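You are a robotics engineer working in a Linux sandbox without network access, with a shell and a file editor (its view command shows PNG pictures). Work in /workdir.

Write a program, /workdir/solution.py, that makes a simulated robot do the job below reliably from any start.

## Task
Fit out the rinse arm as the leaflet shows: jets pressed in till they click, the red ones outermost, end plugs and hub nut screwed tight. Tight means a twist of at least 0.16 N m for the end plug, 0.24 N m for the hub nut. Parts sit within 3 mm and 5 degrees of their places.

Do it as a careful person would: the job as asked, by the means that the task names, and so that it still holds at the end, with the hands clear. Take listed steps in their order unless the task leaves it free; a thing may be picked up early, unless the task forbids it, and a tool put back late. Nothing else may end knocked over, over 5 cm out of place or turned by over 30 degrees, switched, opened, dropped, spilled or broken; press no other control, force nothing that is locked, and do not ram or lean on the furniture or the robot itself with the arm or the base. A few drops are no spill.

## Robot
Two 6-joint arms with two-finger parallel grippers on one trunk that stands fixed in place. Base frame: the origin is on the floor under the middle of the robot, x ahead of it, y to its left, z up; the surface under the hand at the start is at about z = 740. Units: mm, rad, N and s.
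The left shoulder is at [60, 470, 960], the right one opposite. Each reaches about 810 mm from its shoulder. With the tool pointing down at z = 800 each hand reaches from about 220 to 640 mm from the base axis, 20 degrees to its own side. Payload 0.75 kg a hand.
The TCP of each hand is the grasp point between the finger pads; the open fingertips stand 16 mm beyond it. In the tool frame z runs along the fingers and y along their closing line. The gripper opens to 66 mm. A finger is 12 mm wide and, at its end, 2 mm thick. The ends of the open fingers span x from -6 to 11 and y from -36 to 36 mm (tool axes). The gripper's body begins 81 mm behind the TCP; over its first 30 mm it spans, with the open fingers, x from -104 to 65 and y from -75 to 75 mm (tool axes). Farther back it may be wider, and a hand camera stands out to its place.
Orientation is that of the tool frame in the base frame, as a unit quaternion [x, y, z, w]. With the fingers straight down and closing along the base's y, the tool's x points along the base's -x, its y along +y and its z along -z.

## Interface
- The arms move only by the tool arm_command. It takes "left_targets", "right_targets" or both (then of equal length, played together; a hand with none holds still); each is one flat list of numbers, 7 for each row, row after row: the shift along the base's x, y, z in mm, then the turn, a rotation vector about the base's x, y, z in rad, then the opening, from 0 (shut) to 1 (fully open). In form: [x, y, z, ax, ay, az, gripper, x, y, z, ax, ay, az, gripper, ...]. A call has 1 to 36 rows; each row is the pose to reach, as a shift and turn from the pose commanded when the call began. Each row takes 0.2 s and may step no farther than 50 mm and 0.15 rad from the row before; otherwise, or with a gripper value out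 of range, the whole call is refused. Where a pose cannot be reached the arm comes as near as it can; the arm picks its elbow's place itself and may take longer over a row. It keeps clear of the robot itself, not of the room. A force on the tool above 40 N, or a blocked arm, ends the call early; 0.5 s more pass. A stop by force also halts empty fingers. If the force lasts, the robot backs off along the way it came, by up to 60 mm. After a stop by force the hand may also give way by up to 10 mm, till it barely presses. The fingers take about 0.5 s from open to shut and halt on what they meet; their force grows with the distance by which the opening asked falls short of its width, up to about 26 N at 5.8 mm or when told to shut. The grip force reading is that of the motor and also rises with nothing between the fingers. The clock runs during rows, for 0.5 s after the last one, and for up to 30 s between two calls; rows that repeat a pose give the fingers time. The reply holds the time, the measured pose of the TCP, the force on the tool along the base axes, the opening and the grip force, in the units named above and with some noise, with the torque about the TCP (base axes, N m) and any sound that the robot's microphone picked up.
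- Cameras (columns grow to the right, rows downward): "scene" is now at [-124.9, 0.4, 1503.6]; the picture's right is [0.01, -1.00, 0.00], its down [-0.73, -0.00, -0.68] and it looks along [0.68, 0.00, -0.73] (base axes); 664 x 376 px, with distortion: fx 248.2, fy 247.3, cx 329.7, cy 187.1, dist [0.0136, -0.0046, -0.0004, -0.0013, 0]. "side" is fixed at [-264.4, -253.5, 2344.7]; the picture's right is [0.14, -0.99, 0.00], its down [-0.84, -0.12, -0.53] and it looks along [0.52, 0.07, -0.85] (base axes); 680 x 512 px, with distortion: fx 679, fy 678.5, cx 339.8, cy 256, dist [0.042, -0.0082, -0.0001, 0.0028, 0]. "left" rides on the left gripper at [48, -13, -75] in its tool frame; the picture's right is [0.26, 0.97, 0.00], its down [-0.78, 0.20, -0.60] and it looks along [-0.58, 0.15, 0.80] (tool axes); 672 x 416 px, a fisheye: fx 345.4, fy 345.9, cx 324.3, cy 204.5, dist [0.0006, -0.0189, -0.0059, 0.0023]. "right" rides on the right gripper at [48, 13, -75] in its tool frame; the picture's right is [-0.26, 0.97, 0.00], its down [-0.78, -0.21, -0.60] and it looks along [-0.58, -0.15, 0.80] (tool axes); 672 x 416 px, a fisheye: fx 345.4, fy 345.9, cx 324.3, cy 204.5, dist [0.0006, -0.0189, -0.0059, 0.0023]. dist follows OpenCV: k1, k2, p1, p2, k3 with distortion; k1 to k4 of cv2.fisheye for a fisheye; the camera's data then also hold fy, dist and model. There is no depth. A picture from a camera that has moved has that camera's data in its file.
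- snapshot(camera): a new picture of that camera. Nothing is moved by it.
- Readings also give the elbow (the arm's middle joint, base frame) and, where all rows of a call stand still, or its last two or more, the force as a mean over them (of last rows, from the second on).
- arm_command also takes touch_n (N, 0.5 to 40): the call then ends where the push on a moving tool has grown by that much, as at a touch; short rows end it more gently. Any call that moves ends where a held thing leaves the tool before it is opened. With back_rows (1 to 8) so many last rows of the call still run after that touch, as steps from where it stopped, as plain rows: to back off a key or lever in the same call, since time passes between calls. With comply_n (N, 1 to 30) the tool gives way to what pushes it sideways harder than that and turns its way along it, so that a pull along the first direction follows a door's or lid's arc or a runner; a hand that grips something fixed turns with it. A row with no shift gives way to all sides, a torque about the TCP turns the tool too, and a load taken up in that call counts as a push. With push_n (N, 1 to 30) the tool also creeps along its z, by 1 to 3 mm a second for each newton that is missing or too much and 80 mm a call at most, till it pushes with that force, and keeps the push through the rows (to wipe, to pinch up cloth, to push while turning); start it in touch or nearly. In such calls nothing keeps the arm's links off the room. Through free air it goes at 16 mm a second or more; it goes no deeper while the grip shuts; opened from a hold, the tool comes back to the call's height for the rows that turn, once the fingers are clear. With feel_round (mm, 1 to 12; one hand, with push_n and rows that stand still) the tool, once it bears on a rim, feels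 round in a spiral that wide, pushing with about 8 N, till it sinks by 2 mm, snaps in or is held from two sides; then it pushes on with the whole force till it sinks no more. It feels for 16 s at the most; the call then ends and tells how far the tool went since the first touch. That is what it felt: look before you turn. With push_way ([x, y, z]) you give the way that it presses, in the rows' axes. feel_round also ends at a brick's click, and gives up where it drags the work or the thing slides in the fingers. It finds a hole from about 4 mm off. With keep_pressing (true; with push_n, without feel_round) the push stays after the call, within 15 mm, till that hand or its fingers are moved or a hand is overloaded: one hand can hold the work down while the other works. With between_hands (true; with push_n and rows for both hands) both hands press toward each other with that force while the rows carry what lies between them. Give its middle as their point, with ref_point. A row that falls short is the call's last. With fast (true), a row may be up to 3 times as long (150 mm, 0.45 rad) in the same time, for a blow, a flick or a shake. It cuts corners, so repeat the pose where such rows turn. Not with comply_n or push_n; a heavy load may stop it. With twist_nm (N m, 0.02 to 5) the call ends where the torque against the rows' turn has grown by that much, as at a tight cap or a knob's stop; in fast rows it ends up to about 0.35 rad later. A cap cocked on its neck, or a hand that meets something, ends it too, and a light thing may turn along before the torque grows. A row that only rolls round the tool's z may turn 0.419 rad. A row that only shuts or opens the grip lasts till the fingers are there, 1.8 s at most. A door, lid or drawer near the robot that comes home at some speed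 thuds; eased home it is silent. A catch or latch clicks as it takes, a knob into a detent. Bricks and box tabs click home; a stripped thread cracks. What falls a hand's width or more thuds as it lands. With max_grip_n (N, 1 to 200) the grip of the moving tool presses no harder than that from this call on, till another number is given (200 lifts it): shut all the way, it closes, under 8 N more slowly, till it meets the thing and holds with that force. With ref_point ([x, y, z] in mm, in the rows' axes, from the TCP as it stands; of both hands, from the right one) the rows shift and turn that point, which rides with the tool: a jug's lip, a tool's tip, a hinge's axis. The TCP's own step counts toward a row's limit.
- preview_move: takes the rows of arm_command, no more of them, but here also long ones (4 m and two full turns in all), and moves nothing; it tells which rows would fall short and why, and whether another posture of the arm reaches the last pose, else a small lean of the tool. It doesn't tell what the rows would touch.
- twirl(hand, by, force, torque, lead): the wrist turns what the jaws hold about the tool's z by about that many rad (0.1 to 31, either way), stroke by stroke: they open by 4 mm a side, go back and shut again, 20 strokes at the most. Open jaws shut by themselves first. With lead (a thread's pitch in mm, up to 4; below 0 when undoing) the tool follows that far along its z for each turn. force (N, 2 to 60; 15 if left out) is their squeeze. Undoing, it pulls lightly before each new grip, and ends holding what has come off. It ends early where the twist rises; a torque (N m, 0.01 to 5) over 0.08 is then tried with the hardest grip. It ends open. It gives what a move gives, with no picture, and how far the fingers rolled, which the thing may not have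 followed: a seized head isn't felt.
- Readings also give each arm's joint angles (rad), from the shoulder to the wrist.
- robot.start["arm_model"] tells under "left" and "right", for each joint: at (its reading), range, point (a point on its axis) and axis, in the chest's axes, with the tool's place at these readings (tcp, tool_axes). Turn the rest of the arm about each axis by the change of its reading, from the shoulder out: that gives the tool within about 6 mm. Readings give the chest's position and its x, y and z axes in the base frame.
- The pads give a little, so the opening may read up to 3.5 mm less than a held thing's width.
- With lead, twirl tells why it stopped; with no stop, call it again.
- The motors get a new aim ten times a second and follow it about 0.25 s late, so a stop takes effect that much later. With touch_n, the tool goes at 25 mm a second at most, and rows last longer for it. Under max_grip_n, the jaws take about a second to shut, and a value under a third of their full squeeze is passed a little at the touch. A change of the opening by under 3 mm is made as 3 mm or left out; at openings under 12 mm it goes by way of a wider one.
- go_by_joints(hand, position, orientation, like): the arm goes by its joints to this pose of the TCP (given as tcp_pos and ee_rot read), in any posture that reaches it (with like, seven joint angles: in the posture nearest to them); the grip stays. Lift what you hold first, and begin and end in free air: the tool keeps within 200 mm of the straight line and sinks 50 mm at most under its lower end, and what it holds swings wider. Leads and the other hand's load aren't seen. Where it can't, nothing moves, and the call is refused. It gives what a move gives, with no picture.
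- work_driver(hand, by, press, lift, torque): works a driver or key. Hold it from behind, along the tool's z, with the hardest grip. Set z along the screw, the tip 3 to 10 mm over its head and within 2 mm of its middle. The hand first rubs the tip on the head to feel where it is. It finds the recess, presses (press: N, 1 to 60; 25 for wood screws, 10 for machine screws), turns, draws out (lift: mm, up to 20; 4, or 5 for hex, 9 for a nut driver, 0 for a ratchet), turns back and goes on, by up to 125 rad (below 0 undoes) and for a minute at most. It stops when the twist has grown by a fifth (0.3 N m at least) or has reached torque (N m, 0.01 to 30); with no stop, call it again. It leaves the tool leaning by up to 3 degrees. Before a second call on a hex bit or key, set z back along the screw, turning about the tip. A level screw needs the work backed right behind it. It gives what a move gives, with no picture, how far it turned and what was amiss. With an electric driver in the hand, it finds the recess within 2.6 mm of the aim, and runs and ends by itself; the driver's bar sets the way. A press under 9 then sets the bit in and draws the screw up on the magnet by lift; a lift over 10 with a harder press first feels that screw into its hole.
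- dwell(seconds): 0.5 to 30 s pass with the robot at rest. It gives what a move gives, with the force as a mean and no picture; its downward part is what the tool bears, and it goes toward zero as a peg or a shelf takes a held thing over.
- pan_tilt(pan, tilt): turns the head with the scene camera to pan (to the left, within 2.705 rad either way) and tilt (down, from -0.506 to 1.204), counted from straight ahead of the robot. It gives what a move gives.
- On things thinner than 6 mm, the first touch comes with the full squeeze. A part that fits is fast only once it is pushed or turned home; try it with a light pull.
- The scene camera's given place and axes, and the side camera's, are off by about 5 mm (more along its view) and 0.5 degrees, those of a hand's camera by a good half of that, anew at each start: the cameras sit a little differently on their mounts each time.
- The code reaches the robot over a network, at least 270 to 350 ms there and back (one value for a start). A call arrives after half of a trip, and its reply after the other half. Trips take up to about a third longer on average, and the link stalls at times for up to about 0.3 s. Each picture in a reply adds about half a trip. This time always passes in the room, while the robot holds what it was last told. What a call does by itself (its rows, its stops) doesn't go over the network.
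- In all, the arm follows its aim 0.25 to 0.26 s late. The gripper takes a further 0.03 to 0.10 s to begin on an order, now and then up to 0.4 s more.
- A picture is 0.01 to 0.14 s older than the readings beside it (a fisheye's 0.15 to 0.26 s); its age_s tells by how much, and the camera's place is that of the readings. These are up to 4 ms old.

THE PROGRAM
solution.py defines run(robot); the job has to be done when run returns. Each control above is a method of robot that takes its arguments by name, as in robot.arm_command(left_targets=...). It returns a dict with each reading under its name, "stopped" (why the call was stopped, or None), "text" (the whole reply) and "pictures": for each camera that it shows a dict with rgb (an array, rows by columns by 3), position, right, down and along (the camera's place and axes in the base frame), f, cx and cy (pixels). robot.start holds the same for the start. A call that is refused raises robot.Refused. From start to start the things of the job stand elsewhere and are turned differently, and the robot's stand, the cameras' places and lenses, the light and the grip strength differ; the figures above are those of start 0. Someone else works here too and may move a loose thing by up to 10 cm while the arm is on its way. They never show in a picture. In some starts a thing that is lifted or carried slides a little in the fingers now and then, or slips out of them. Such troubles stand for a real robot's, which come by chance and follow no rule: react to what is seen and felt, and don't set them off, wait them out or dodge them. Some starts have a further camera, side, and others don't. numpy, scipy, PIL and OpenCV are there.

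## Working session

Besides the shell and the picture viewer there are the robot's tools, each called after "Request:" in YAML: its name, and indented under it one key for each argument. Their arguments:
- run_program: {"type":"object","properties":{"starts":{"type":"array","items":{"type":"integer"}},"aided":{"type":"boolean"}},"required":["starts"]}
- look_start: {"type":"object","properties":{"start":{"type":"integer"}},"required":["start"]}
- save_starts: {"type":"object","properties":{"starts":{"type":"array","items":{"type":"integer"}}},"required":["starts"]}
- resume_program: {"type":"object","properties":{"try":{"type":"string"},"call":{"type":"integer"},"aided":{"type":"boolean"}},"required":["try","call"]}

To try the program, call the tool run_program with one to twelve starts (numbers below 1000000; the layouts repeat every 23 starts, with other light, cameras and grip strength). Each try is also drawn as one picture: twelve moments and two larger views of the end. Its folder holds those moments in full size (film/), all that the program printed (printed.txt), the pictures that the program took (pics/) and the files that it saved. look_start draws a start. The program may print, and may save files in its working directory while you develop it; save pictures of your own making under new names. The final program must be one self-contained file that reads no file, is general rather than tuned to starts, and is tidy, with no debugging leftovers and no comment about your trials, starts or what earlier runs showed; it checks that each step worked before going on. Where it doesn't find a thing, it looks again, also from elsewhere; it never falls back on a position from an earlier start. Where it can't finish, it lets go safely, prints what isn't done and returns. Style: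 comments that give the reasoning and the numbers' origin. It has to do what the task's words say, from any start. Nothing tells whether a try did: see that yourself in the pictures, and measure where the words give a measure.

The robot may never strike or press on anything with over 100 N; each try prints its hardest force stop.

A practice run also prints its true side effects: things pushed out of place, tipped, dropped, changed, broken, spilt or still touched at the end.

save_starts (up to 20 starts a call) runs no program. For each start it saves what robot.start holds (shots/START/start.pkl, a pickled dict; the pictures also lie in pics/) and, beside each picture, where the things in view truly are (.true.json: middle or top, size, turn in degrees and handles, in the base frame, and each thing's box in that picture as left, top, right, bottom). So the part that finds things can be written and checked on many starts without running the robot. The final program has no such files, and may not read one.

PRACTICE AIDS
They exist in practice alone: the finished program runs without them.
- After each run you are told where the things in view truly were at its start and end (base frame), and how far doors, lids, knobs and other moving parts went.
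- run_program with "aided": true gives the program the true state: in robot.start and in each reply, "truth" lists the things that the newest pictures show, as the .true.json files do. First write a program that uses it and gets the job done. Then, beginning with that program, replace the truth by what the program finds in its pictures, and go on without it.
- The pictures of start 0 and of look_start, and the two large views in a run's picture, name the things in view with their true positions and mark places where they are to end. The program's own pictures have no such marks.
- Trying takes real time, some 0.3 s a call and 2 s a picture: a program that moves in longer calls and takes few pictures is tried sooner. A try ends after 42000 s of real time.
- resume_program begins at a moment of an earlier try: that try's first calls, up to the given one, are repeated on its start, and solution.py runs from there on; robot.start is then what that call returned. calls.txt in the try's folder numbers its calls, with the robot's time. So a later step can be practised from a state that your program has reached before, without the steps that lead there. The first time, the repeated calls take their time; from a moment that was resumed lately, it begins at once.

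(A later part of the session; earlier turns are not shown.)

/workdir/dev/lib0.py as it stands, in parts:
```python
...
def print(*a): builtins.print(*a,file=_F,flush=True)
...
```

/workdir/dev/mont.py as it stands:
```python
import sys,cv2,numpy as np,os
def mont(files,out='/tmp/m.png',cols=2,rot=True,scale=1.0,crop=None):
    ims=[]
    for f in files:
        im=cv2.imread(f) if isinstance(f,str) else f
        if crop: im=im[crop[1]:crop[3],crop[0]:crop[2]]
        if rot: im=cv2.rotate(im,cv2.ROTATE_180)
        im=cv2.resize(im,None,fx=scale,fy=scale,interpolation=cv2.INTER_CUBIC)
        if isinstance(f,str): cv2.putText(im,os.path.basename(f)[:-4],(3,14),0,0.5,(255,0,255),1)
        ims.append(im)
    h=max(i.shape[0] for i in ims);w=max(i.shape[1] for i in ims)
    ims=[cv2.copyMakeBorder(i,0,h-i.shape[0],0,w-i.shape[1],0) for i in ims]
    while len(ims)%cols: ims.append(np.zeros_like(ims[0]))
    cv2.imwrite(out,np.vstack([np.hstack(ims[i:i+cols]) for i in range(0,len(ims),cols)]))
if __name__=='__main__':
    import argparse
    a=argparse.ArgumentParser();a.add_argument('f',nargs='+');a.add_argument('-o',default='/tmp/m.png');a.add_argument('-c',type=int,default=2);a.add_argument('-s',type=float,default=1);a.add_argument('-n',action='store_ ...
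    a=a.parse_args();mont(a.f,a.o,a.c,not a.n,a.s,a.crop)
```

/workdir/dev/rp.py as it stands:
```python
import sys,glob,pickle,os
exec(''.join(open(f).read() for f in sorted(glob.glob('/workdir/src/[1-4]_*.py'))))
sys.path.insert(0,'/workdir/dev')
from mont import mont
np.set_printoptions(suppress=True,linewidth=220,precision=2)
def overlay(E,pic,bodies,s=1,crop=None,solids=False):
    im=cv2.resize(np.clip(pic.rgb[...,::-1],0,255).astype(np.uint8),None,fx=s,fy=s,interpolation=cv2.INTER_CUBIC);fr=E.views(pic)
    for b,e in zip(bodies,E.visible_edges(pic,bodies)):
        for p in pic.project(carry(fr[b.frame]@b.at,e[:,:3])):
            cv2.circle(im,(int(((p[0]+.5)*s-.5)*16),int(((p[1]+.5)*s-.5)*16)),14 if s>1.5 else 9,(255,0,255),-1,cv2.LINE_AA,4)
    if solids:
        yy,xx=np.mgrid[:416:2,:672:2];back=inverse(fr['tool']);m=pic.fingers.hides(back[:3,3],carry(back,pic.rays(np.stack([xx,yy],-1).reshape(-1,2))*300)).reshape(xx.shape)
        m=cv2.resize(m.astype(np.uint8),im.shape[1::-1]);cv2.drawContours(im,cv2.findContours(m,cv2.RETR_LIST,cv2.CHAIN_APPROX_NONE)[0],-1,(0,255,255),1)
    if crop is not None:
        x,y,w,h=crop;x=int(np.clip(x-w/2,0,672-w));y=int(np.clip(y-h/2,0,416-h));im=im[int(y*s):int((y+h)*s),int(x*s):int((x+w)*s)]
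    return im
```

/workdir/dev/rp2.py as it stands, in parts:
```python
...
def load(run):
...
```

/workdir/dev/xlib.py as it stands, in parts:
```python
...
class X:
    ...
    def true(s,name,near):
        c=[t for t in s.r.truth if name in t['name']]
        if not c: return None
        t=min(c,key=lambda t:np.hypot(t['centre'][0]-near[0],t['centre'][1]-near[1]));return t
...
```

```bash
cd /workdir; cat dev/xlib.py; cat dev/e1.py dev/e3.py; cat dev/rp2.py dev/z.py; ls runs/012_start0 | head -100
```

```text
D=np.radians
def radial(side,p): return np.arctan2(p[1]-SHOULDER[side][1],p[0]-SHOULDER[side][0])
def aim(target,yaw,pitch,back):
    R=tool_axes(yaw,pitch);return pose(np.array(target)-back*R[:,2],R)
def strain(side,tool):
    q=solve_joints(side,tool);reach=np.linalg.norm(wrist_offset(side,tool))
    return max(reach-570,0)**2/15**2+max(.5-q[4],0)**2/.2**2+max(abs(q[3])-1.5,0)**2/.8**2+max(abs(q[5])-2,0)**2/.7**2
def best_yaw(side,p,pitch):
    r=radial(side,p);ys=r+D(np.arange(-100,101,5));c=[strain(side,aim(p,y,pitch,16))+.1*(y-r)**2 for y in ys];dbg('yaw',np.degrees(ys[np.argmin(c)]-r),min(c));return ys[np.argmin(c)]
class X:
    def __init__(s,robot,resume=False):
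        s.r=Recorder(robot);s.E=Estimate();s.A={h:Arm(s.r,s.E,h) for h in SHOULDER};s.filled=set();s.fitted=[];s.n=0
    def bar(s,y=0,z=0): return carry(s.E.frame('bar'),[0,y,z])
    def park(s,h): s.A[h].jump(pose([330,430 if h=='left' else -430,950],tool_axes(0,0)))
    def show(s,pic,bodies,name):
        im=cv2.resize(np.clip(pic.rgb[...,::-1],0,255).astype(np.uint8),None,fx=2,fy=2,interpolation=cv2.INTER_CUBIC);fr=s.E.views(pic)
        for b,e in zip(bodies,s.E.visible_edges(pic,bodies)):
            for p in pic.project(carry(fr[b.frame]@b.at,e[:,:3])): cv2.circle(im,(int((p[0]*2+.5)*16),int((p[1]*2+.5)*16)),12,(255,0,255),-1,cv2.LINE_AA,4)
        cv2.imwrite(f'o{ncall():03d}_{name}.jpg',im)
        _pk.dump((s.E.state,s.E.covariance,s.E.anchor,pic.side,pic.joints,[(b.frame,b.at) for b in bodies]),open(f's{ncall():03d}.pkl','wb'))
    def calib(s,h):
        a=s.A[h];E=s.E
        views=[lambda:pose([420,-200,980],tool_axes(D(10),D(30))),lambda:aim(s.bar(-60),D(70),D(25),100),lambda:aim(s.bar(40),D(20),D(40),110),lambda:aim(s.bar(-120),D(-30),D(15),100)] if h=='right' else \
              [lambda:pose([430,40,980],tool_axes(D(-25),D(35))),lambda:aim(s.bar(135),D(-5),D(40),110),lambda:aim(s.bar(150),D(-70),D(45),100)]
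        for v in views:
            a.travel(v(),860);pic=a.picture();f=Body(pic.fingers,'tool');E.fit(pic,[f],(20,14,8,4,2));b=Body(bar_shape(()),'bar');ok=lock_on_bar(E,pic,[b])
            dbg('calib',h,ok,f.support,b.support,b.seen,'off',E.part(h)[0]*100,'rest',E.part(h)[2]*[1,1,1,100,100,100],'bar',E.state[36:]);s.show(pic,[b,f],'cal')
    def true(s,name,near):
        c=[t for t in s.r.truth if name in t['name']]
        if not c: return None
        t=min(c,key=lambda t:np.hypot(t['centre'][0]-near[0],t['centre'][1]-near[1]));return t
    def pick(s,h,kind,place,yaw,pitch,tip=None,force=200):
        a=s.A[h];E=s.E;yaw=best_yaw(h,np.add(place,[0,0,740]),pitch) if yaw is None else yaw;R=tool_axes(yaw,pitch);tip=1.5+3.5*np.sin(pitch) if tip is None else tip
        b=Body(kind.seated,'table',pose(place),(4,4,.3,0,0,0))
        def grasp(): return pose(carry(E.frame('table'),b.at[:3,3])+tip*UP-R@[5,0,16],R)
        a.opening=min(66,2*kind.radius+18)
        a.travel(raised(grasp(),80),860)
        for back in(60,28):
            g=grasp();a.move(nudged(g,-R[:,2]*back*.5+UP*back*.6),pace=20);pic=a.picture();E.fit(pic,[b],(12,8,5,3,2,1.5));dbg('look',kind.name,b.at[:3,3],b.support,b.seen,b.doubt[:3],'rest',E.part(h)[2]*[1,1,1,100,100,100]);s.show(pic,[b],'pick')
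        g=grasp();m=a.settle(raised(g,6),.6);m2=a.settle(g,.6,2);dbg('at grasp',m,m2,a.force)
        pic=a.picture();E.fit(pic,[b],(6,4,3,2,1.5));dbg('look',kind.name,b.at[:3,3],b.support,b.seen,b.doubt[:3]);s.show(pic,[b],'pick')
        at=inverse(a.tool)@E.frame('table')@b.at;dbg('in tool',at[:3,3]);at[1,3]=0
        a.grip(0,force);dbg('grip',a.gap,a.reply[h+'_finger_force'],a.force,a.tool[:3,3]-g[:3,3])
        s.held=Body(kind.whole,'tool',at,(2,1,2,.03,.08,.03));s.kind=kind
        a.move(raised(g,12),pace=6);dbg('lift',a.gap,a.force,a.short*1000);a.move(raised(g,60),pace=20);s.inhand(h)
    def inhand(s,h,bar=False):
        a=s.A[h];pic=a.picture();B=[s.held]+([Body(bar_shape(s.filled),'bar')] if bar else [])+(s.fitted if bar else [])
        s.E.fit(pic,B,(10,6,4,3,2,1.5));w=a.tool@s.held.at;t=s.true(s.kind.name.split()[-1],w[:3,3]);c=carry(w,[0,0,(s.kind.height-(8 if s.kind.stem else 0))/2])
        dbg(ncall(),'held',s.held.at[:3,3],'axis',np.degrees(w[:2,2]),'sup',np.array([b.support for b in B]),[round(b.seen) for b in B],'doubt',s.held.doubt*[1,1,1,57,57,57],'gap',a.gap,'c',c,'true',t and (t['centre'],t['tilt']),'rest',s.E.part(h)[2]*[1,1,1,100,100,100]);s.show(pic,B,'held')
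    def over(s,target,yaw,pitch):
        R=tool_axes(yaw,pitch);ax=R@s.held.at[:3,2];v=np.cross(ax,UP);R=turn(unit(v)*np.arcsin(np.linalg.norm(v)))@R
        return pose(target-R@s.held.at[:3,3],R)
    def press(s,h,goal,point,F0,F1,rows=4,hold=2,tq0=0,tq1=0):
        a=s.A[h];q=s.E.joints(h,goal);J=jacobian(h,q,point);C=[]
        for f,t in zip(np.linspace(F0,F1,rows+1)[1:],np.linspace(tq0,tq1,rows+1)[1:]):
            dq=J.T@np.r_[0,0,-f/1000,0,0,t]/STIFFNESS;sag,fr=sag_and_friction(h,q);C.append(chain(h,q-sag+fr*np.clip(dq/.002,-1,1)+dq)[0])
        st=a.play(C+C[-1:]*hold);dbg(ncall(),'press',F1,st,'d',a.tool[:3,3]-goal[:3,3],np.degrees(turn_between(goal,a.tool)),'F',a.force,a.torque,'gap',a.gap);return st
    def inbar(s,h): return (inverse(s.E.frame('bar'))@s.A[h].tool@s.held.at)[:3,3]
    def relay(s,kind,place,spot,pitch,force=200):
        a=s.A['left'];s.pick('left',kind,place,None,D(pitch),force=force,tip=6 if kind is BUSH else None);t=carry(s.E.frame('table'),spot);yaw=best_yaw('left',t,D(pitch))
        a.travel(s.over(t+UP*15,yaw,D(pitch)),880);a.move(s.over(t-UP*.5,yaw,D(pitch)),pace=4);dbg('down',a.force);a.grip(min(66,2*kind.radius+16));a.move(raised(a.tool,60));s.park('left')
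    def lower(s,h,y,yaw,pitch,zs):
        a=s.A[h]
        for z in zs:
            g=s.over(s.bar(y,z),yaw,pitch);a.move(g,pace=3);dbg(ncall(),z,s.inbar(h),a.force,a.gap)
        return g
    def stroke(s,h,y,z,y0,y1,pitch,F=3,drop=0,pace=.1):
        a=s.A[h];n=int(abs(y1-y0)/pace)+1;C=[];before=a.joints
        for k in range(1,n+1):
            g=s.over(s.bar(y,z-drop*k/n),y0+(y1-y0)*k/n,pitch);q=s.E.joints(h,g);dq=jacobian(h,q,s.bar(y,z)).T@np.r_[0,0,-F/1000,0,0,0]/STIFFNESS
            C.append(chain(h,a.joint_command(q,before)+dq)[0]);before=q
        st=a.play(C+C[-1:]*3);tq=a.torque+np.cross(a.tool[:3,3]-s.bar(y,z),a.force)/1000
        dbg(ncall(),'stroke',np.degrees(y1),s.inbar(h),'lag',np.degrees(turn_between(g,a.tool)),(before-a.joints)*1000,'F',a.force,'tq',tq,'tz',float(tq@a.tool[:3,2]),a.gap)
def run(robot):
    s=X(robot);s.park('left');s.A['right'].jump(pose([420,-200,980],tool_axes(D(10),D(30))));s.calib('right');a=s.A['right']
    for kind,place,y,pitch in((BLUE,[398,-239,16],-95,15),(BLUE,[396,-284,16],95,30),(RED,[394,-329,16],135,38)):
        pitch=D(pitch);s.pick('right',kind,place,None,pitch)
        yaw=radial('right',s.bar(y))
        a.travel(s.over(s.bar(y,24),yaw,pitch),860);s.inhand('right',True)
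        dbg('settle',a.settle(s.over(s.bar(y,10),yaw,pitch)),a.force,a.joints)
        for z in(7,5,3,1):
            g=s.over(s.bar(y,z),yaw,pitch);a.move(g,pace=1.5);dbg(ncall(),z,a.tool[:3,3]-g[:3,3],a.force,a.torque)
        s.inhand('right',True);g=s.over(s.bar(y,0),yaw,pitch)
        for f in range(3,25,3):
            if s.press('right',g,s.bar(y,0),f-3,f) or 'click' in a.reply['text']: break
        s.inhand('right',True);a.move(g);a.grip(34);a.move(raised(g,40),pace=10);pic=a.picture();dbg(s.true('jet',s.bar(y)))
        s.filled.add(y);s.fitted.append(Body(kind.seated,'bar',pose([0,y,0])))
def run(robot):
    s=X(robot);s.park('right');s.A['left'].jump(pose([430,40,980],tool_axes(D(-25),D(35))));s.calib('left');a=s.A['right']
    s.relay(BUSH,[490,129,0],[480,-30,0],28)
    s.calib('right');yaw=radial('right',s.bar());h='right'
    def put(kind,pitch,hover,start,zs,F):
        a.travel(s.over(s.bar(0,hover),yaw,pitch),890);s.inhand(h,True)
        dbg('settle',a.settle(s.over(s.bar(0,start),yaw,pitch)),a.force,a.joints)
        g=s.lower(h,0,yaw,pitch,zs);s.inhand(h,True);dbg(s.inbar(h))
        for f in F: s.press(h,g,s.bar(0,0),f-3,f);dbg(s.inbar(h))
        s.inhand(h,True);dbg(s.inbar(h));return g
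    def leave(kind,g,z):
        a.move(g);a.grip(min(66,2*kind.radius+14));a.move(raised(g,50),pace=10);pic=a.picture();b=Body(kind.seated,'bar',pose([0,0,z]),(1,1,2,.02,.02,0));B=[b,Body(bar_shape(()),'bar')]+s.fitted;s.E.fit(pic,B);s.show(pic,B,'left');dbg('left at',b.at[:3,3],b.support,s.true(kind.name,s.bar()));s.fitted.append(Body(kind.seated,'bar',pose([0,0,z])))
    s.pick(h,BUSH,[480,-30,0],None,D(22),tip=14);leave(BUSH,put(BUSH,D(22),56,44,(40,36,25,13,9,5,1,-1),(3,6,9)),-1)
    s.park('right');s.relay(SEAL,[687,166,0],[480,-30,0],36,8)
    s.pick(h,SEAL,[480,-30,0],None,D(22),force=8);leave(SEAL,put(SEAL,D(22),56,22,(18,15,12,10),(3,6,9)),10)
    s.pick(h,COVER,[687,-425,0],None,D(25));leave(COVER,put(COVER,D(25),56,44,(40,36,30,24,21,19),(3,6)),19)
    p=D(22);s.pick(h,NUT,[599,-435,0],None,p,tip=6.5);yaw0=yaw;yaw=yaw0+D(50)
    put(NUT,p,56,44,(42,40,38,36),(3,))
    for k in range(6):
        z=s.inbar(h)[2];s.stroke(h,0,z,yaw0+D(50),yaw0,p);s.stroke(h,0,z,yaw0,yaw0-D(50),p);s.inhand(h,True);z=s.inbar(h)[2]
        a.grip(44);s.stroke(h,0,z,yaw0-D(50),yaw0+D(50),p,0);a.grip(0)
from rp import *
def load(run):
    d=glob.glob(f'/workdir/runs/{run}*')[0];L=[];f=open(d+'/log.pkl','rb')
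    while True:
        try:L.append(pickle.load(f))
        except EOFError:break
    files=sorted(p for p in glob.glob(d+'/pics/*.png') if not os.path.basename(p).startswith('000'));k=0
    for n,kw,o in L:
        if n=='snapshot': o['file']=files[k] if k<len(files) else None;k+=1
    return d,L
def rgb(o): return cv2.imread(o['file'])[...,::-1]
def state(d,L,i):
    st,cov,an,side,q,B=pickle.load(open(f'{d}/s{i:03d}.pkl','rb'));E=Estimate();E.state,E.covariance,E.anchor,E.bar_known=st,cov,an,True
    j=i
    while side+'_finger_gap' not in L[j][2]:j-=1
    return E,Picture({**L[i][2]['pictures'][side],'rgb':rgb(L[i][2])},side,q,L[j][2][side+'_finger_gap']),B
from rp2 import *
d,L=load(sys.argv[1]);out=[]
for i in map(int,sys.argv[2:]):
    E,pic,B=state(d,L,i);c=pic.project(carry(E.views(pic)[B[0][0]]@B[0][1],[0,0,6.]))
    im=overlay(E,pic,[],2.6,(*c,160,150));out.append((255*(im/255)**.7).astype(np.uint8))
mont(out,cols=4)
calls.txt
film
film.png
log.pkl
log.txt
o004_cal.jpg
o006_cal.jpg
o008_cal.jpg
o011_pick.jpg
o013_pick.jpg
o020_pick.jpg
o024_held.jpg
o031_cal.jpg
o033_cal.jpg
o035_cal.jpg
o037_cal.jpg
o040_pick.jpg
o042_pick.jpg
o049_pick.jpg
o053_held.jpg
o055_held.jpg
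o068_held.jpg
o072_held.jpg
o076_left.jpg
o080_pick.jpg
o082_pick.jpg
o089_pick.jpg
o093_held.jpg
o101_pick.jpg
o103_pick.jpg
o109_pick.jpg
o113_held.jpg
o115_held.jpg
o124_held.jpg
o128_held.jpg
o132_left.jpg
o135_pick.jpg
o137_pick.jpg
o143_pick.jpg
o147_held.jpg
o149_held.jpg
o160_held.jpg
o163_held.jpg
o167_left.jpg
o170_pick.jpg
o172_pick.jpg
o179_pick.jpg
o183_held.jpg
o185_held.jpg
o194_held.jpg
o196_held.jpg
o199_held.jpg
o205_held.jpg
o211_held.jpg
o217_held.jpg
o223_held.jpg
o229_held.jpg
pics
printed.txt
s004.pkl
s006.pkl
s008.pkl
s011.pkl
s013.pkl
s020.pkl
s024.pkl
s031.pkl
s033.pkl
s035.pkl
s037.pkl
s040.pkl
s042.pkl
s049.pkl
s053.pkl
s055.pkl
s068.pkl
s072.pkl
s076.pkl
s080.pkl
s082.pkl
s089.pkl
s093.pkl
s101.pkl
s103.pkl
s109.pkl
s113.pkl
s115.pkl
s124.pkl
s128.pkl
s132.pkl
s135.pkl
s137.pkl
s143.pkl
s147.pkl
s149.pkl
s160.pkl
s163.pkl
s167.pkl
s170.pkl
s172.pkl
```

View /workdir/start0/pics/000_scene.png

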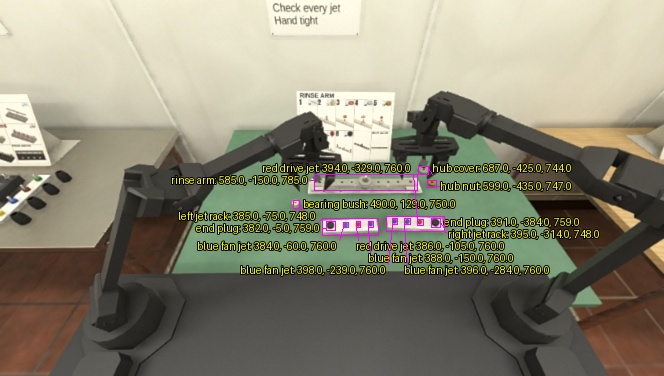

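```bash
cd /workdir; cut -c1-230 runs/012_start0/log.txt | sed -n '20,150p' | grep -v '^calib\|^yaw\|^look\|^lift\|^in tool' | head -120
```

```text
at grasp [-0.97 -0.85 -1.74] [-0.7  -0.39  0.24] [ 7.9  8.  -6.2]
grip 23.6 26.1 [ 9.3 10.3  0. ] [-2.06 -0.06  1.52]
53 held [ 9.56  0.05 30.05] axis [0.32 0.52] sup [0.96] [536] doubt [0.14 0.09 0.22 0.69 0.25 1.59] gap 23.6 c [485.01 -32.89 806.72] true ([488.0, -36.0, 808.0], 0) rest [-0.23  0.17 -0.46  0.1  -0.11  0.01]
55 held [ 9.53  0.08 30.01] axis [-0.53 -0.01] sup [0.98 0.95] [536, 1238] doubt [0.14 0.09 0.21 0.7  0.25 1.59] gap 23.6 c [ 584.37 -146.99  839.93] true ([586.0, -151.0, 840.0], 1) rest [-0.24 -0.07 -0.02  0.01 -0.22 -0.1 ]
settle [0.51 0.4  1.01] [12.2  6.7 -3.4] [ 0.54  0.78  1.12  0.03  0.86 -0.02]
60 40 [-0.37 -0.47 38.6 ] [2.8 2.  4.1] 23.6
61 36 [-0.38 -0.29 35.78] [2.3 1.3 3.7] 23.6
62 25 [-0.27  0.04 24.59] [0.9 0.6 4. ] 23.6
63 13 [ 0.03  0.32 12.64] [1.8 0.5 3.5] 23.6
64 9 [-0.03  0.2   8.89] [-1.3 -0.8  5.2] 23.6
65 5 [0.74 0.54 8.09] [0.9 0.6 7.9] 23.6
66 1 [0.83 0.77 6.88] [-2.1 -0.4  9.8] 23.4
67 -1 [1.23 0.89 6.43] [-7.6 -3.9 13.1] 23.6
68 held [ 9.89 -0.02 29.94] axis [0.57 0.54] sup [0.73 0.87] [316, 1342] doubt [0.4  0.16 0.55 0.76 0.5  1.59] gap 23.6 c [ 584.09 -145.54  788.97] true ([586.0, -149.0, 790.0], 0) rest [-0.58 -0.24  0.18 -0.01 -0.18 -0.13]
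[0.37 0.27 6.48]
69 press 3 None d [0.55 0.43 5.19] [-0.07 -0.21  0.08] F [-4.6 -1.  11.7] [ 0.    0.08 -0.03] gap 23.6
[0.23 0.03 4.84]
70 press 6 None d [0.58 0.46 4.51] [-0.05 -0.35  0.2 ] F [ 0.2  0.7 14.5] [-0.01  0.2  -0.08] gap 23.6
[0.33 0.08 4.17]
71 press 9 None d [0.45 0.51 1.88] [-0.45 -0.09  0.41] F [ 4.3  2.4 16.6] [-0.11  0.22  0.  ] gap 23.6
[ 0.06 -0.09  1.52]
72 held [ 9.77  0.11 29.98] axis [1.01 0.96] sup [0.66 0.9 ] [293, 1338] doubt [0.48 0.2  0.63 0.81 0.61 1.58] gap 23.6 c [ 583.96 -145.64  784.06] true ([586.0, -149.0, 785.0], 1) rest [-0.5  -0.22  0.17 -0.03 -0.18 -0.14]
[0.28 0.14 1.52]
left at [0.52 0.26 1.18] 0.98 {'name': 'bearing bush', 'centre': [586.0, -149.0, 785.0], 'size': [25.0, 25.0, 20.0], 'yaw': -82.0, 'tilt': 1, 'foot_top_z': [775.0, 796.0]}
at grasp [-0.99  0.13 -1.09] [0.65 0.55 0.62] [18.1 -8.  -7.8]
grip 38.2 6.5 [11.2 -5.8 -0.4] [0.14 2.6  1.4 ]
93 held [ 1.05  1.24 28.62] axis [-1.58  2.24] sup [0.55] [754] doubt [0.31 0.13 0.57 0.99 0.38 1.42] gap 37.4 c [691.99 166.41 797.63] true ([689.0, 164.0, 802.0], 0) rest [ 0.13 -0.25 -0.04  0.03 -0.14  0.01]
down [-9.9  9.2  4.1]
at grasp [0.66 0.77 0.99] [0.08 0.32 0.49] [1.5 1.7 3.8]
grip 38.5 7.0 [ 0.8 -0.2  5.4] [-0.21 -0.18 -0.66]
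113 held [ 1.68 -1.42 26.92] axis [-3.97 -6.61] sup [0.54] [881] doubt [0.16 0.08 0.31 0.65 0.46 1.63] gap 37.3 c [481.35 -21.79 797.41] true ([478.0, -27.0, 805.0], 0) rest [-0.23 -0.35 -0.53  0.02 -0.12 -0.04]
115 held [ 1.43 -1.55 27.5 ] axis [-0.66 -0.6 ] sup [0.53 0.91 0.34] [885, 1076, 206] doubt [0.15 0.07 0.29 0.56 0.45 1.66] gap 37.3 c [ 585.04 -146.51  833.96] true ([581.0, -151.0, 843.0], 8) rest [-0.24 -0.22  0.09 -0.06  0.08 
settle [-0.01  0.38  0.91] [19.4 11.6 -3.8] [ 0.56  0.91  0.93 -0.02  1.07  0.01]
120 18 [-0.26 -0.73 16.5 ] [-5.6 -3.7  4.2] 42.1
121 15 [ 0.73 -0.22 15.99] [-7.9 -4.8  3.6] 42.1
122 12 [ 0.82 -0.23 15.61] [-6.9 -5.3  7.1] 42.1
123 10 [ 2.05  0.6  13.29] [2.8 1.4 8.2] 42.1
124 held [ 4.94  0.04 18.31] axis [-0.53  1.39] sup [0.78 0.82 0.  ] [970, 1053, 0] doubt [0.09 0.05 0.17 0.47 0.25 1.66] gap 42.1 c [ 580.11 -147.47  798.48] true ([582.0, -150.0, 800.0], 1) rest [-0.31 -0.38 -0.   -0.03 -0.03  0
[-3.89 -0.98 21.18]
125 press 3 None d [1.6  0.24 2.11] [ 0.16 -0.38 -0.25] F [-3.1 -2.2  6.7] [ 0.2  -0.24  0.02] gap 42.1
[-4.11 -1.16 20.29]
126 press 6 None d [-0.24 -1.24 -2.53] [-0.32  0.31  0.04] F [-5.6 -3.3  8.3] [ 0.03 -0.37  0.03] gap 42.1
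[-6.18 -2.78 15.65]
127 press 9 None d [-0.19 -1.48 -3.08] [-0.33  0.31  0.03] F [ 4.7  2.4 12.6] [-0.15  0.09 -0.01] gap 42.1
[-6.13 -3.03 15.1 ]
128 held [ 4.15 -0.96 21.44] axis [-5.16  1.42] sup [0.36 0.73 0.  ] [924, 1047, 0] doubt [0.16 0.14 0.33 0.66 0.39 1.68] gap 42.1 c [ 579.28 -149.63  789.39] true ([580.0, -152.0, 797.0], 19) rest [-0.46 -0.34 -0.17  0.03 -0.08  
[-4.6  -3.11 12.09]
left at [-5.3  -1.85 19.55] 0.54 {'name': 'hub seal', 'centre': [580.0, -151.0, 797.0], 'size': [44.0, 44.0, 9.0], 'yaw': 164.0, 'tilt': 22, 'foot_top_z': [781.0, 812.0]}
at grasp [ 0.48 -0.22 -0.39] [ 1.59 -0.95  1.18] [18.5  1.8 -6.2]
grip 48.6 25.9 [14.7  0.2 -0.1] [ 1.54 -1.72  2.09]
147 held [ 8.54 -0.03 19.38] axis [1.15 0.25] sup [0.88] [941] doubt [0.09 0.06 0.17 0.75 0.17 1.54] gap 48.6 c [ 683.2  -421.28  796.7 ] true ([682.0, -425.0, 798.0], 1) rest [-0.03 -0.18  0.68  0.11 -0.34 -0.  ]
149 held [ 8.57  0.11 19.37] axis [ 0.15 -0.12] sup [0.96 0.87 0.23 0.02] [954, 1028, 192, 495] doubt [0.08 0.05 0.16 0.75 0.16 1.54] gap 48.6 c [ 582.2  -146.7   831.68] true ([583.0, -149.0, 833.0], 0) rest [-0.18 -0.11  0.29  0
settle [ 0.4   0.39 -0.62] [ 1.4  1.5 -6.4] [ 0.54  0.77  1.2   0.02  0.73 -0.01]
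154 40 [ 1.59  1.17 42.84] [3.7 2.2 4. ] 48.6
155 36 [ 2.8   1.2  41.67] [3.  1.8 4.8] 48.4
156 30 [ 3.87  2.24 40.55] [-1.6  0.   9.9] 47.9
157 24 [ 4.59  2.88 39.03] [-11.8  -7.4  13.7] 47.9
158 21 [ 5.39  3.42 37.59] [-2.6 -0.5 15.5] 47.9
159 19 [ 5.31  3.43 37.48] [-8.2 -4.8 16.1] 47.9
160 held [ 9.26  0.33 16.79] axis [0.14 0.81] sup [0.18 0.82 0.2  0.14] [955, 1009, 156, 536] doubt [0.14 0.11 0.31 0.84 0.28 1.54] gap 47.9 c [ 587.81 -144.36  815.38] true ([588.0, -148.0, 816.0], 37) rest [-0.2  -0.26  0.26  0.
[ 3.54  2.33 39.39]
161 press 3 None d [ 4.92  2.89 17.46] [ 0.86 -1.64  0.  ] F [-3.8 -1.4 18.3] [-0.16  0.02  0.  ] gap 47.9
[ 3.82  2.24 38.86]
162 press 6 None d [ 5.    2.99 17.06] [ 0.86 -1.77  0.29] F [ 2.2  2.2 20.8] [-0.22  0.19  0.  ] gap 47.9
[ 3.94  2.34 38.46]
163 held [10.26  1.33 12.7 ] axis [ 2.93 -2.42] sup [0.17 0.87 0.32 0.14] [1026, 993, 143, 535] doubt [0.18 0.15 0.41 0.88 0.28 1.51] gap 47.9 c [ 585.44 -145.15  817.37] true ([588.0, -148.0, 816.0], 37) rest [-0.23 -0.23  0.1  -
[ 0.9   1.83 41.46]
   >> 165 right hand out of reach, approached as far as the arm can: row 1 (row 1: the arm can't take that pose from this posture; short by 0.0 mm and 0.052 rad)
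left at [ 1.31  0.07 17.82] 0.19 {'name': 'hub cover', 'centre': [588.0, -148.0, 816.0], 'size': [50.0, 50.0, 8.0], 'yaw': -71.0, 'tilt': 37, 'foot_top_z': [795.0, 838.0]}
at grasp [-0.21 -1.32 -1.86] [-1.27 -2.32 -3.3 ] [-9.6 -1.8  2.1]
grip 29.0 26.4 [-10.3  -0.8   1.8] [-0.91 -2.41 -3.36]
183 held [ 6.84 -0.1  18.7 ] axis [ 0.31 -0.07] sup [0.99] [595] doubt [0.15 0.09 0.23 0.74 0.22 1.56] gap 29.0 c [ 600.28 -435.7   804.87] true ([598.0, -438.0, 807.0], 0) rest [-0.13 -0.17  0.64 -0.09 -0.31 -0.01]
185 held [ 6.79 -0.12 18.8 ] axis [-0.83 -2.5 ] sup [1.   0.63 0.   0.28 0.34] [594, 203, 0, 44, 680] doubt [0.15 0.08 0.23 0.75 0.22 1.56] gap 29.0 c [ 583.99 -146.36  831.7 ] true ([585.0, -149.0, 836.0], 3) rest [-0.65  0.08 -1
settle [-1.65  1.26 -3.38] [-11.   -4.8   0.5] [ 0.41  0.9   0.96  0.48  1.06 -1.21]
190 42 [-2.31  3.89 40.55] [-9.7 -4.9  2.1] 29.0
191 40 [-2.58  5.12 40.34] [-14.7  -5.8   2.8] 29.0
192 38 [-1.81  7.09 40.93] [-10.2  -3.8   3.6] 29.0
193 36 [-1.46  7.13 40.62] [-3.5 -1.7  7.5] 29.0
194 held [ 6.98 -0.06 18.51] axis [-1.17 -2.17] sup [0.98 0.45 0.   0.11 0.34] [593, 196, 0, 72, 760] doubt [0.16 0.09 0.24 0.76 0.23 1.55] gap 29.0 c [ 583.28 -140.43  819.79] true ([584.0, -144.0, 824.0], 2) rest [-0.71  0.01 -1
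[-1.56  6.64 40.39]
195 press 3 None d [-2.1   5.26  4.23] [ 2.85 -1.11  1.07] F [-6.   0.1  8.9] [ 0.07 -0.19 -0.16] gap 29.0
[-1.93  5.84 40.51]
196 held [ 6.95 -0.05 18.55] axis [-1.17 -1.99] sup [0.98 0.51 0.   0.1  0.32] [593, 206, 0, 79, 770] doubt [0.16 0.09 0.25 0.77 0.23 1.55] gap 29.0 c [ 582.94 -141.08  819.83] true ([584.0, -144.0, 824.0], 2) rest [-0.78  0.07 -1
[-2.01  6.01 40.35]
197 stroke 31.7 [-0.86 -0.3  36.45] lag [ 1.05 -2.26  0.71] [ -0.08  20.38 -67.88  -1.29  90.61  14.07] F [10.2  4.4 -5.6] tq [ 0.13  0.02 -0.01] tz 0.07 29.9
198 stroke -18.3 [-2.03 -0.11 36.51] lag [-1.51 -1.79  1.1 ] [-14.56  11.85 -48.69  53.76  37.28 -29.11] F [-11.3  -8.5   3.5] tq [ 0.33 -0.22  0.27] tz -0.06 29.3
199 held [ 6.32  0.03 18.42] axis [-0.69  0.18] sup [0.97 0.78 0.   0.11 0.12] [590, 785, 0, 145, 641] doubt [0.16 0.09 0.25 0.8  0.21 1.53] gap 29.3 c [ 583.9  -146.6   817.74] true ([585.0, -150.0, 819.0], 0) rest [-0.11  0.31  
201 stroke 81.7 [-1.72  1.91 37.21] lag [ 2.72 -0.69  0.27] [  9.55  18.1  -54.6  -68.22  45.19  66.54] F [-14.7  -5.9   0.8] tq [ 0.23 -0.46 -0.19] tz -0.05 44.3
203 stroke 31.7 [-0.31  0.52 37.61] lag [ 0.88 -2.85  1.26] [ -1.89  24.02 -64.99   6.61  91.93  17.15] F [ 3.8  2.1 -3.7] tq [ 0.15 -0.25  0.06] tz -0.04 29.0
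204 stroke -18.3 [ 0.51 -0.02 37.69] lag [-1.05 -2.41  1.32] [-11.46  19.68 -53.6   57.56  47.95 -30.81] F [-3.1 -4.   6.3] tq [0.14 0.01 0.23] tz -0.13 29.5
205 held [ 7.33  0.06 17.89] axis [-0.6   0.01] sup [0.93 0.87 0.   0.11 0.12] [618, 761, 0, 153, 674] doubt [0.15 0.09 0.24 0.86 0.21 1.5 ] gap 29.5 c [ 584.25 -146.83  817.33] true ([585.0, -150.0, 819.0], 0) rest [-0.04  0.11 -
207 stroke 81.7 [-1.4   0.86 37.11] lag [ 2.75 -0.54  0.33] [ 12.06  14.56 -48.09 -72.52  35.54  71.65] F [-13.3  -4.1   1.7] tq [ 0.15 -0.46 -0.17] tz -0.08 43.6
209 stroke 31.7 [ 0.16 -0.14 37.43] lag [ 0.2  -2.82  1.67] [ -2.21  19.01 -54.37  18.18  79.8   17.45] F [ 6.6  2.9 -2.7] tq [-0.08  0.15  0.13] tz -0.11 29.7
210 stroke -18.3 [-4.18  2.   37.67] lag [-1.32 -2.01  0.61] [-20.31  17.4  -47.93  58.06  25.36 -46.12] F [-14.7 -12.2   8.4] tq [ 0.55 -0.29  0.32] tz 0.06 29.2
211 held [ 6.15  0.55 16.46] axis [-0.54 -1.75] sup [0.47 0.9  0.   0.15 0.15] [635, 805, 0, 152, 618] doubt [0.37 0.12 0.55 0.93 0.38 1.47] gap 29.2 c [ 580.6  -144.74  819.29] true ([587.0, -150.0, 819.0], 1) rest [-0.47 -0.12 -
213 stroke 81.7 [-1.85  1.93 39.95] lag [ 2.68 -0.88  0.27] [  8.49  15.99 -49.59 -79.13  38.56  78.36] F [-13.2  -4.7   2.1] tq [ 0.05 -0.43 -0.13] tz -0.13 44.3
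215 stroke 31.7 [-0.89 -0.05 39.45] lag [ 1.93 -2.28 -0.57] [ -0.74  19.65 -62.8   28.94  92.75 -44.99] F [-9.1 -6.4  5.1] tq [ 0.53 -0.04 -0.03] tz 0.29 29.5
216 stroke -18.3 [-6.18  4.17 40.69] lag [-1.32 -1.71  0.88] [-23.67  17.18 -46.25  51.13  19.51 -40.16] F [-17.8 -13.6   9.6] tq [ 0.39 -0.25  0.45] tz -0.11 28.6
217 held [ 8.75  1.47 11.54] axis [ 4.51 -2.7 ] sup [0.47 0.73 0.   0.21 0.2 ] [621, 849, 0, 157, 593] doubt [0.3  0.2  0.47 1.04 0.28 1.39] gap 28.6 c [ 575.31 -140.03  823.2 ] true ([589.0, -150.0, 820.0], 3) rest [-0.84 -0.34 -
219 stroke 81.7 [-1.93  1.49 42.47] lag [ 2.79 -0.7   0.31] [  9.49   6.05 -39.2  -96.08  18.74  95.17] F [-12.5  -3.7   2.1] tq [ 0.1  -0.28 -0.23] tz 0.0 43.7
221 stroke 31.7 [-0.52  6.18 46.12] lag [ 1.85 -3.03  1.14] [ -6.72  13.24 -44.    96.91  90.19 -91.01] F [-2.  -0.8  6.3] tq [ 0.38 -0.08  0.1 ] tz 0.14 26.5
```

```bash
cd /workdir/dev; cat rp.py; python z.py 012 55 68 72 76 109 113 115 124 128 132 149 160 && ls -la /tmp/m.png
```

```text
import sys,glob,pickle,os
exec(''.join(open(f).read() for f in sorted(glob.glob('/workdir/src/[1-4]_*.py'))))
sys.path.insert(0,'/workdir/dev')
from mont import mont
np.set_printoptions(suppress=True,linewidth=220,precision=2)
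def overlay(E,pic,bodies,s=1,crop=None,solids=False):
    im=cv2.resize(np.clip(pic.rgb[...,::-1],0,255).astype(np.uint8),None,fx=s,fy=s,interpolation=cv2.INTER_CUBIC);fr=E.views(pic)
    for b,e in zip(bodies,E.visible_edges(pic,bodies)):
        for p in pic.project(carry(fr[b.frame]@b.at,e[:,:3])):
            cv2.circle(im,(int(((p[0]+.5)*s-.5)*16),int(((p[1]+.5)*s-.5)*16)),14 if s>1.5 else 9,(255,0,255),-1,cv2.LINE_AA,4)
    if solids:
        yy,xx=np.mgrid[:416:2,:672:2];back=inverse(fr['tool']);m=pic.fingers.hides(back[:3,3],carry(back,pic.rays(np.stack([xx,yy],-1).reshape(-1,2))*300)).reshape(xx.shape)
        m=cv2.resize(m.astype(np.uint8),im.shape[1::-1]);cv2.drawContours(im,cv2.findContours(m,cv2.RETR_LIST,cv2.CHAIN_APPROX_NONE)[0],-1,(0,255,255),1)
    if crop is not None:
        x,y,w,h=crop;x=int(np.clip(x-w/2,0,672-w));y=int(np.clip(y-h/2,0,416-h));im=im[int(y*s):int((y+h)*s),int(x*s):int((x+w)*s)]
    return im
-rw-r--r-- 1 agent agent 1731085 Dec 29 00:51 /tmp/m.png
```

View /tmp/m.png

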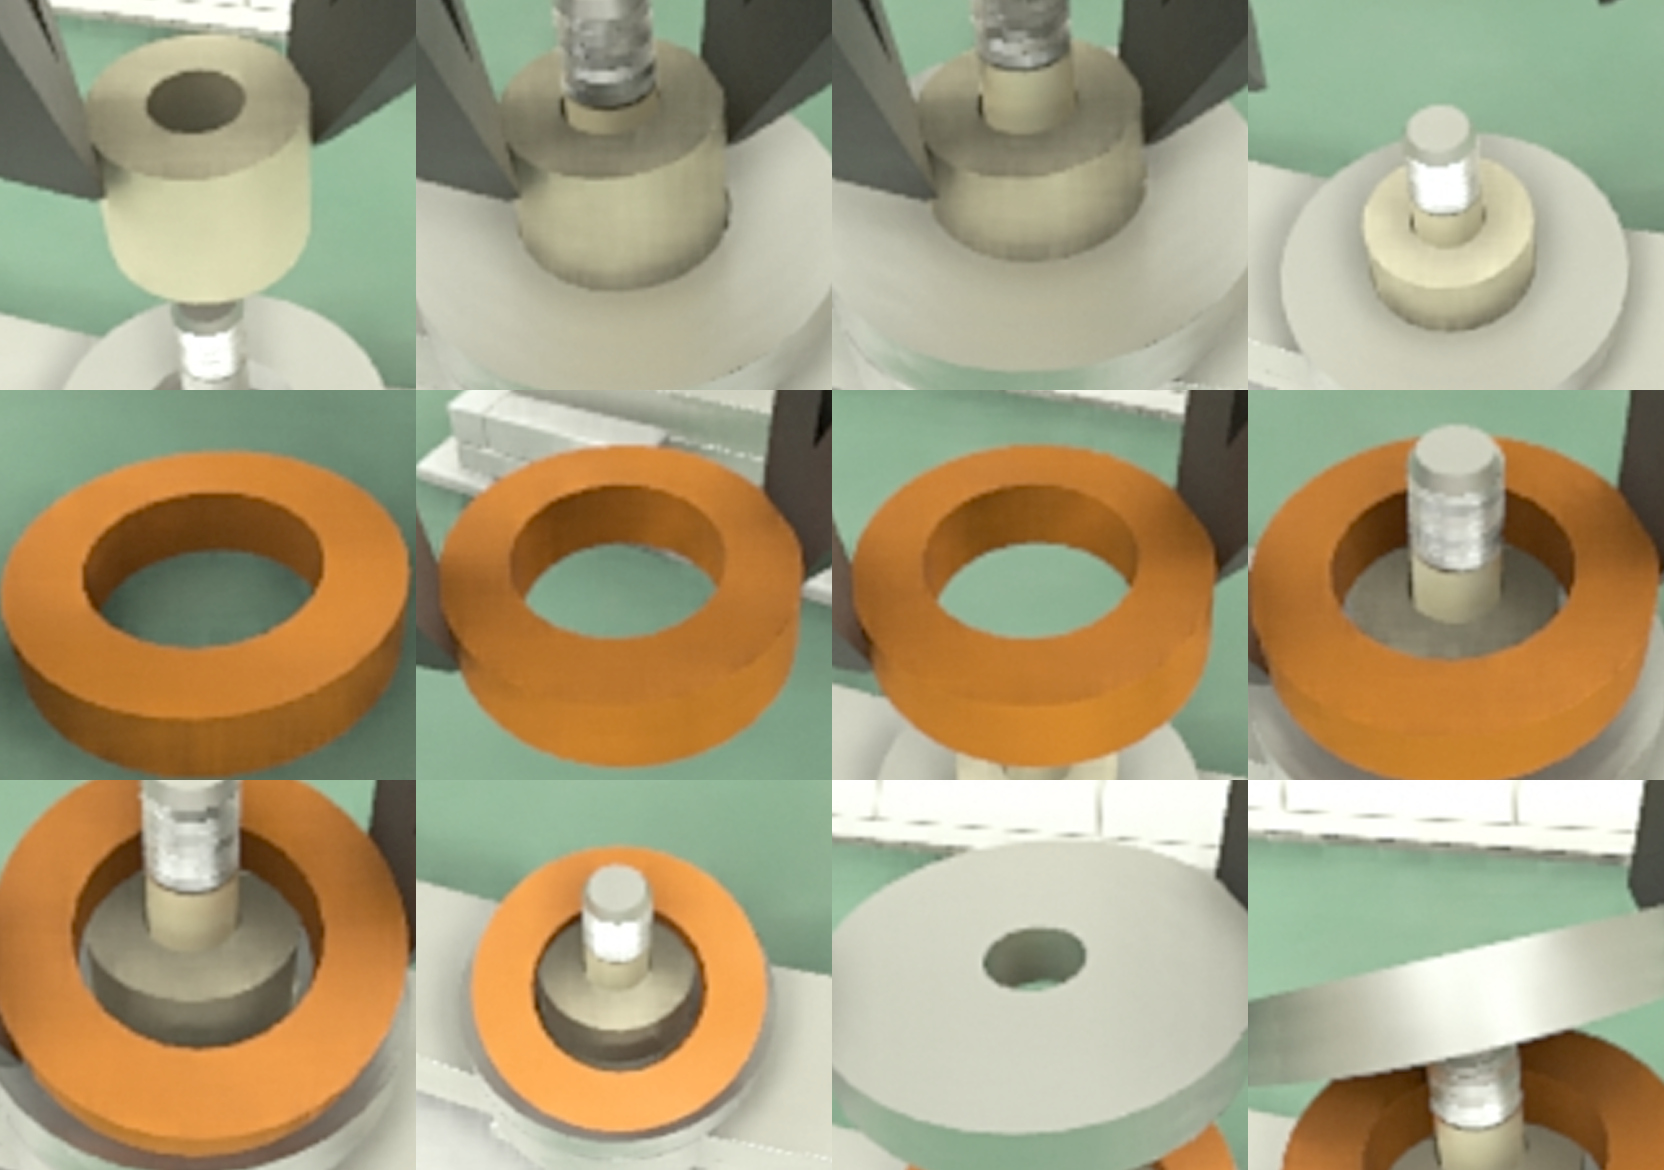

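```bash
cd /workdir; ls shots/0 shots/0/pics start0/pics; python - <<'E'
import json,glob
for f in glob.glob('/workdir/shots/0/pics/*scene.true.json'):
    d=json.load(open(f));print(type(d))
    for t in (d if isinstance(d,list) else d.get('things',d)): print(t)
E
cat runs/012_start0/printed.txt | tail -30; ls runs/012_start0/film pics | head -30
```

```text
shots/0:
pics
start.pkl

shots/0/pics:
000_left.json
000_left.png
000_left.true.json
000_right.json
000_right.png
000_right.true.json
000_scene.json
000_scene.png
000_scene.true.json
000_side.json
000_side.png
000_side.true.json

start0/pics:
000_left.json
000_left.png
000_right.json
000_right.png
000_scene.json
000_scene.png
000_side.json
000_side.png
<class 'dict'>
{'name': 'bearing bush', 'centre': [490.0, 129.0, 750.0], 'size': [25.0, 25.0, 20.0], 'yaw': -87.0, 'tilt': 0, 'foot_top_z': [740.0, 760.0], 'box': [293, 200, 299, 208]}
{'name': 'hub seal', 'centre': [687.0, 166.0, 744.0], 'size': [44.0, 44.0, 9.0], 'yaw': -125.0, 'tilt': 0, 'foot_top_z': [740.0, 749.0]}
{'name': 'hub cover', 'centre': [687.0, -425.0, 744.0], 'size': [50.0, 50.0, 8.0], 'yaw': -95.0, 'tilt': 0, 'foot_top_z': [740.0, 748.0], 'box': [418, 166, 428, 174]}
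{'name': 'red drive jet', 'centre': [386.0, -105.0, 760.0], 'size': [18.0, 18.0, 25.0], 'yaw': -88.0, 'tilt': 0, 'foot_top_z': [748.0, 773.0], 'box': [356, 221, 360, 227]}
{'name': 'blue fan jet', 'centre': [384.0, -60.0, 760.0], 'size': [18.0, 18.0, 25.0], 'yaw': -88.0, 'tilt': 0, 'foot_top_z': [748.0, 773.0], 'box': [343, 222, 348, 227]}
{'name': 'blue fan jet', 'centre': [388.0, -150.0, 760.0], 'size': [18.0, 18.0, 25.0], 'yaw': -88.0, 'tilt': 0, 'foot_top_z': [748.0, 773.0], 'box': [368, 221, 373, 227]}
{'name': 'blue fan jet', 'centre': [396.0, -284.0, 760.0], 'size': [18.0, 18.0, 25.0], 'yaw': -93.0, 'tilt': 0, 'foot_top_z': [748.0, 773.0], 'box': [404, 218, 410, 224]}
{'name': 'blue fan jet', 'centre': [398.0, -239.0, 760.0], 'size': [18.0, 18.0, 25.0], 'yaw': -93.0, 'tilt': 0, 'foot_top_z': [748.0, 773.0], 'box': [392, 218, 397, 224]}
{'name': 'red drive jet', 'centre': [394.0, -329.0, 760.0], 'size': [18.0, 18.0, 25.0], 'yaw': -93.0, 'tilt': 0, 'foot_top_z': [748.0, 773.0], 'box': [417, 219, 423, 225]}
{'name': 'end plug', 'centre': [382.0, -5.0, 759.0], 'size': [28.0, 28.0, 22.0], 'yaw': -88.0, 'tilt': 0, 'foot_top_z': [748.0, 770.0], 'box': [326, 221, 335, 230]}
{'name': 'end plug', 'centre': [391.0, -384.0, 759.0], 'size': [28.0, 28.0, 22.0], 'yaw': -93.0, 'tilt': 0, 'foot_top_z': [748.0, 770.0], 'box': [431, 218, 440, 227]}
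{'name': 'hub nut', 'centre': [599.0, -435.0, 747.0], 'size': [32.0, 32.0, 15.0], 'yaw': -127.0, 'tilt': 0, 'foot_top_z': [740.0, 755.0], 'box': [427, 180, 436, 187]}
{'name': 'left jet rack', 'centre': [385.0, -75.0, 748.0], 'size': [200.0, 50.0, 16.0], 'yaw': -88.0, 'tilt': 0, 'foot_top_z': [740.0, 756.0], 'box': [322, 218, 378, 235]}
{'name': 'right jet rack', 'centre': [395.0, -314.0, 748.0], 'size': [200.0, 50.0, 16.0], 'yaw': -93.0, 'tilt': 0, 'foot_top_z': [740.0, 756.0], 'box': [386, 216, 444, 231]}
{'name': 'rinse arm', 'centre': [585.0, -150.0, 785.0], 'size': [420.0, 54.0, 62.0], 'yaw': -90.0, 'tilt': 0, 'foot_top_z': [754.0, 816.0], 'box': [314, 174, 417, 190]}
pics:

runs/012_start0/film:
00_0s.png
01_28s.png
02_56s.png
03_80s.png
04_104s.png
05_136s.png
06_171s.png
07_217s.png
08_270s.png
09_339s.png
10_424s.png
11_498s.png
```

```bash
cd /workdir; ls runs/003_start0/pics runs/004_start0/pics; cat dev/mont.py
```

```text
runs/003_start0/pics:
000_left.json
000_left.png
000_right.json
000_right.png
000_scene.json
000_scene.png
000_side.json
000_side.png
003_right.json
003_right.png
006_right.json
006_right.png
008_right.json
008_right.png
010_right.json
010_right.png
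013_right.json
013_right.png
015_right.json
015_right.png
017_right.json
017_right.png
020_right.json
020_right.png
022_right.json
022_right.png
024_right.json
024_right.png
027_right.json
027_right.png
029_right.json
029_right.png
033_right.json
033_right.png
036_left.json
036_left.png
039_left.json
039_left.png
041_left.json
041_left.png
042_scene.json
042_scene.png
043_side.json
043_side.png

runs/004_start0/pics:
000_left.json
000_left.png
000_right.json
000_right.png
000_scene.json
000_scene.png
000_side.json
000_side.png
import sys,cv2,numpy as np,os
def mont(files,out='/tmp/m.png',cols=2,rot=True,scale=1.0,crop=None):
    ims=[]
    for f in files:
        im=cv2.imread(f) if isinstance(f,str) else f
        if crop: im=im[crop[1]:crop[3],crop[0]:crop[2]]
        if rot: im=cv2.rotate(im,cv2.ROTATE_180)
        im=cv2.resize(im,None,fx=scale,fy=scale,interpolation=cv2.INTER_CUBIC)
        if isinstance(f,str): cv2.putText(im,os.path.basename(f)[:-4],(3,14),0,0.5,(255,0,255),1)
        ims.append(im)
    h=max(i.shape[0] for i in ims);w=max(i.shape[1] for i in ims)
    ims=[cv2.copyMakeBorder(i,0,h-i.shape[0],0,w-i.shape[1],0) for i in ims]
    while len(ims)%cols: ims.append(np.zeros_like(ims[0]))
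    cv2.imwrite(out,np.vstack([np.hstack(ims[i:i+cols]) for i in range(0,len(ims),cols)]))
if __name__=='__main__':
    import argparse
    a=argparse.ArgumentParser();a.add_argument('f',nargs='+');a.add_argument('-o',default='/tmp/m.png');a.add_argument('-c',type=int,default=2);a.add_argument('-s',type=float,default=1);a.add_argument('-n',action='store_true');a.add_argument('--crop',type=int,nargs=4)
    a=a.parse_args();mont(a.f,a.o,a.c,not a.n,a.s,a.crop)
```

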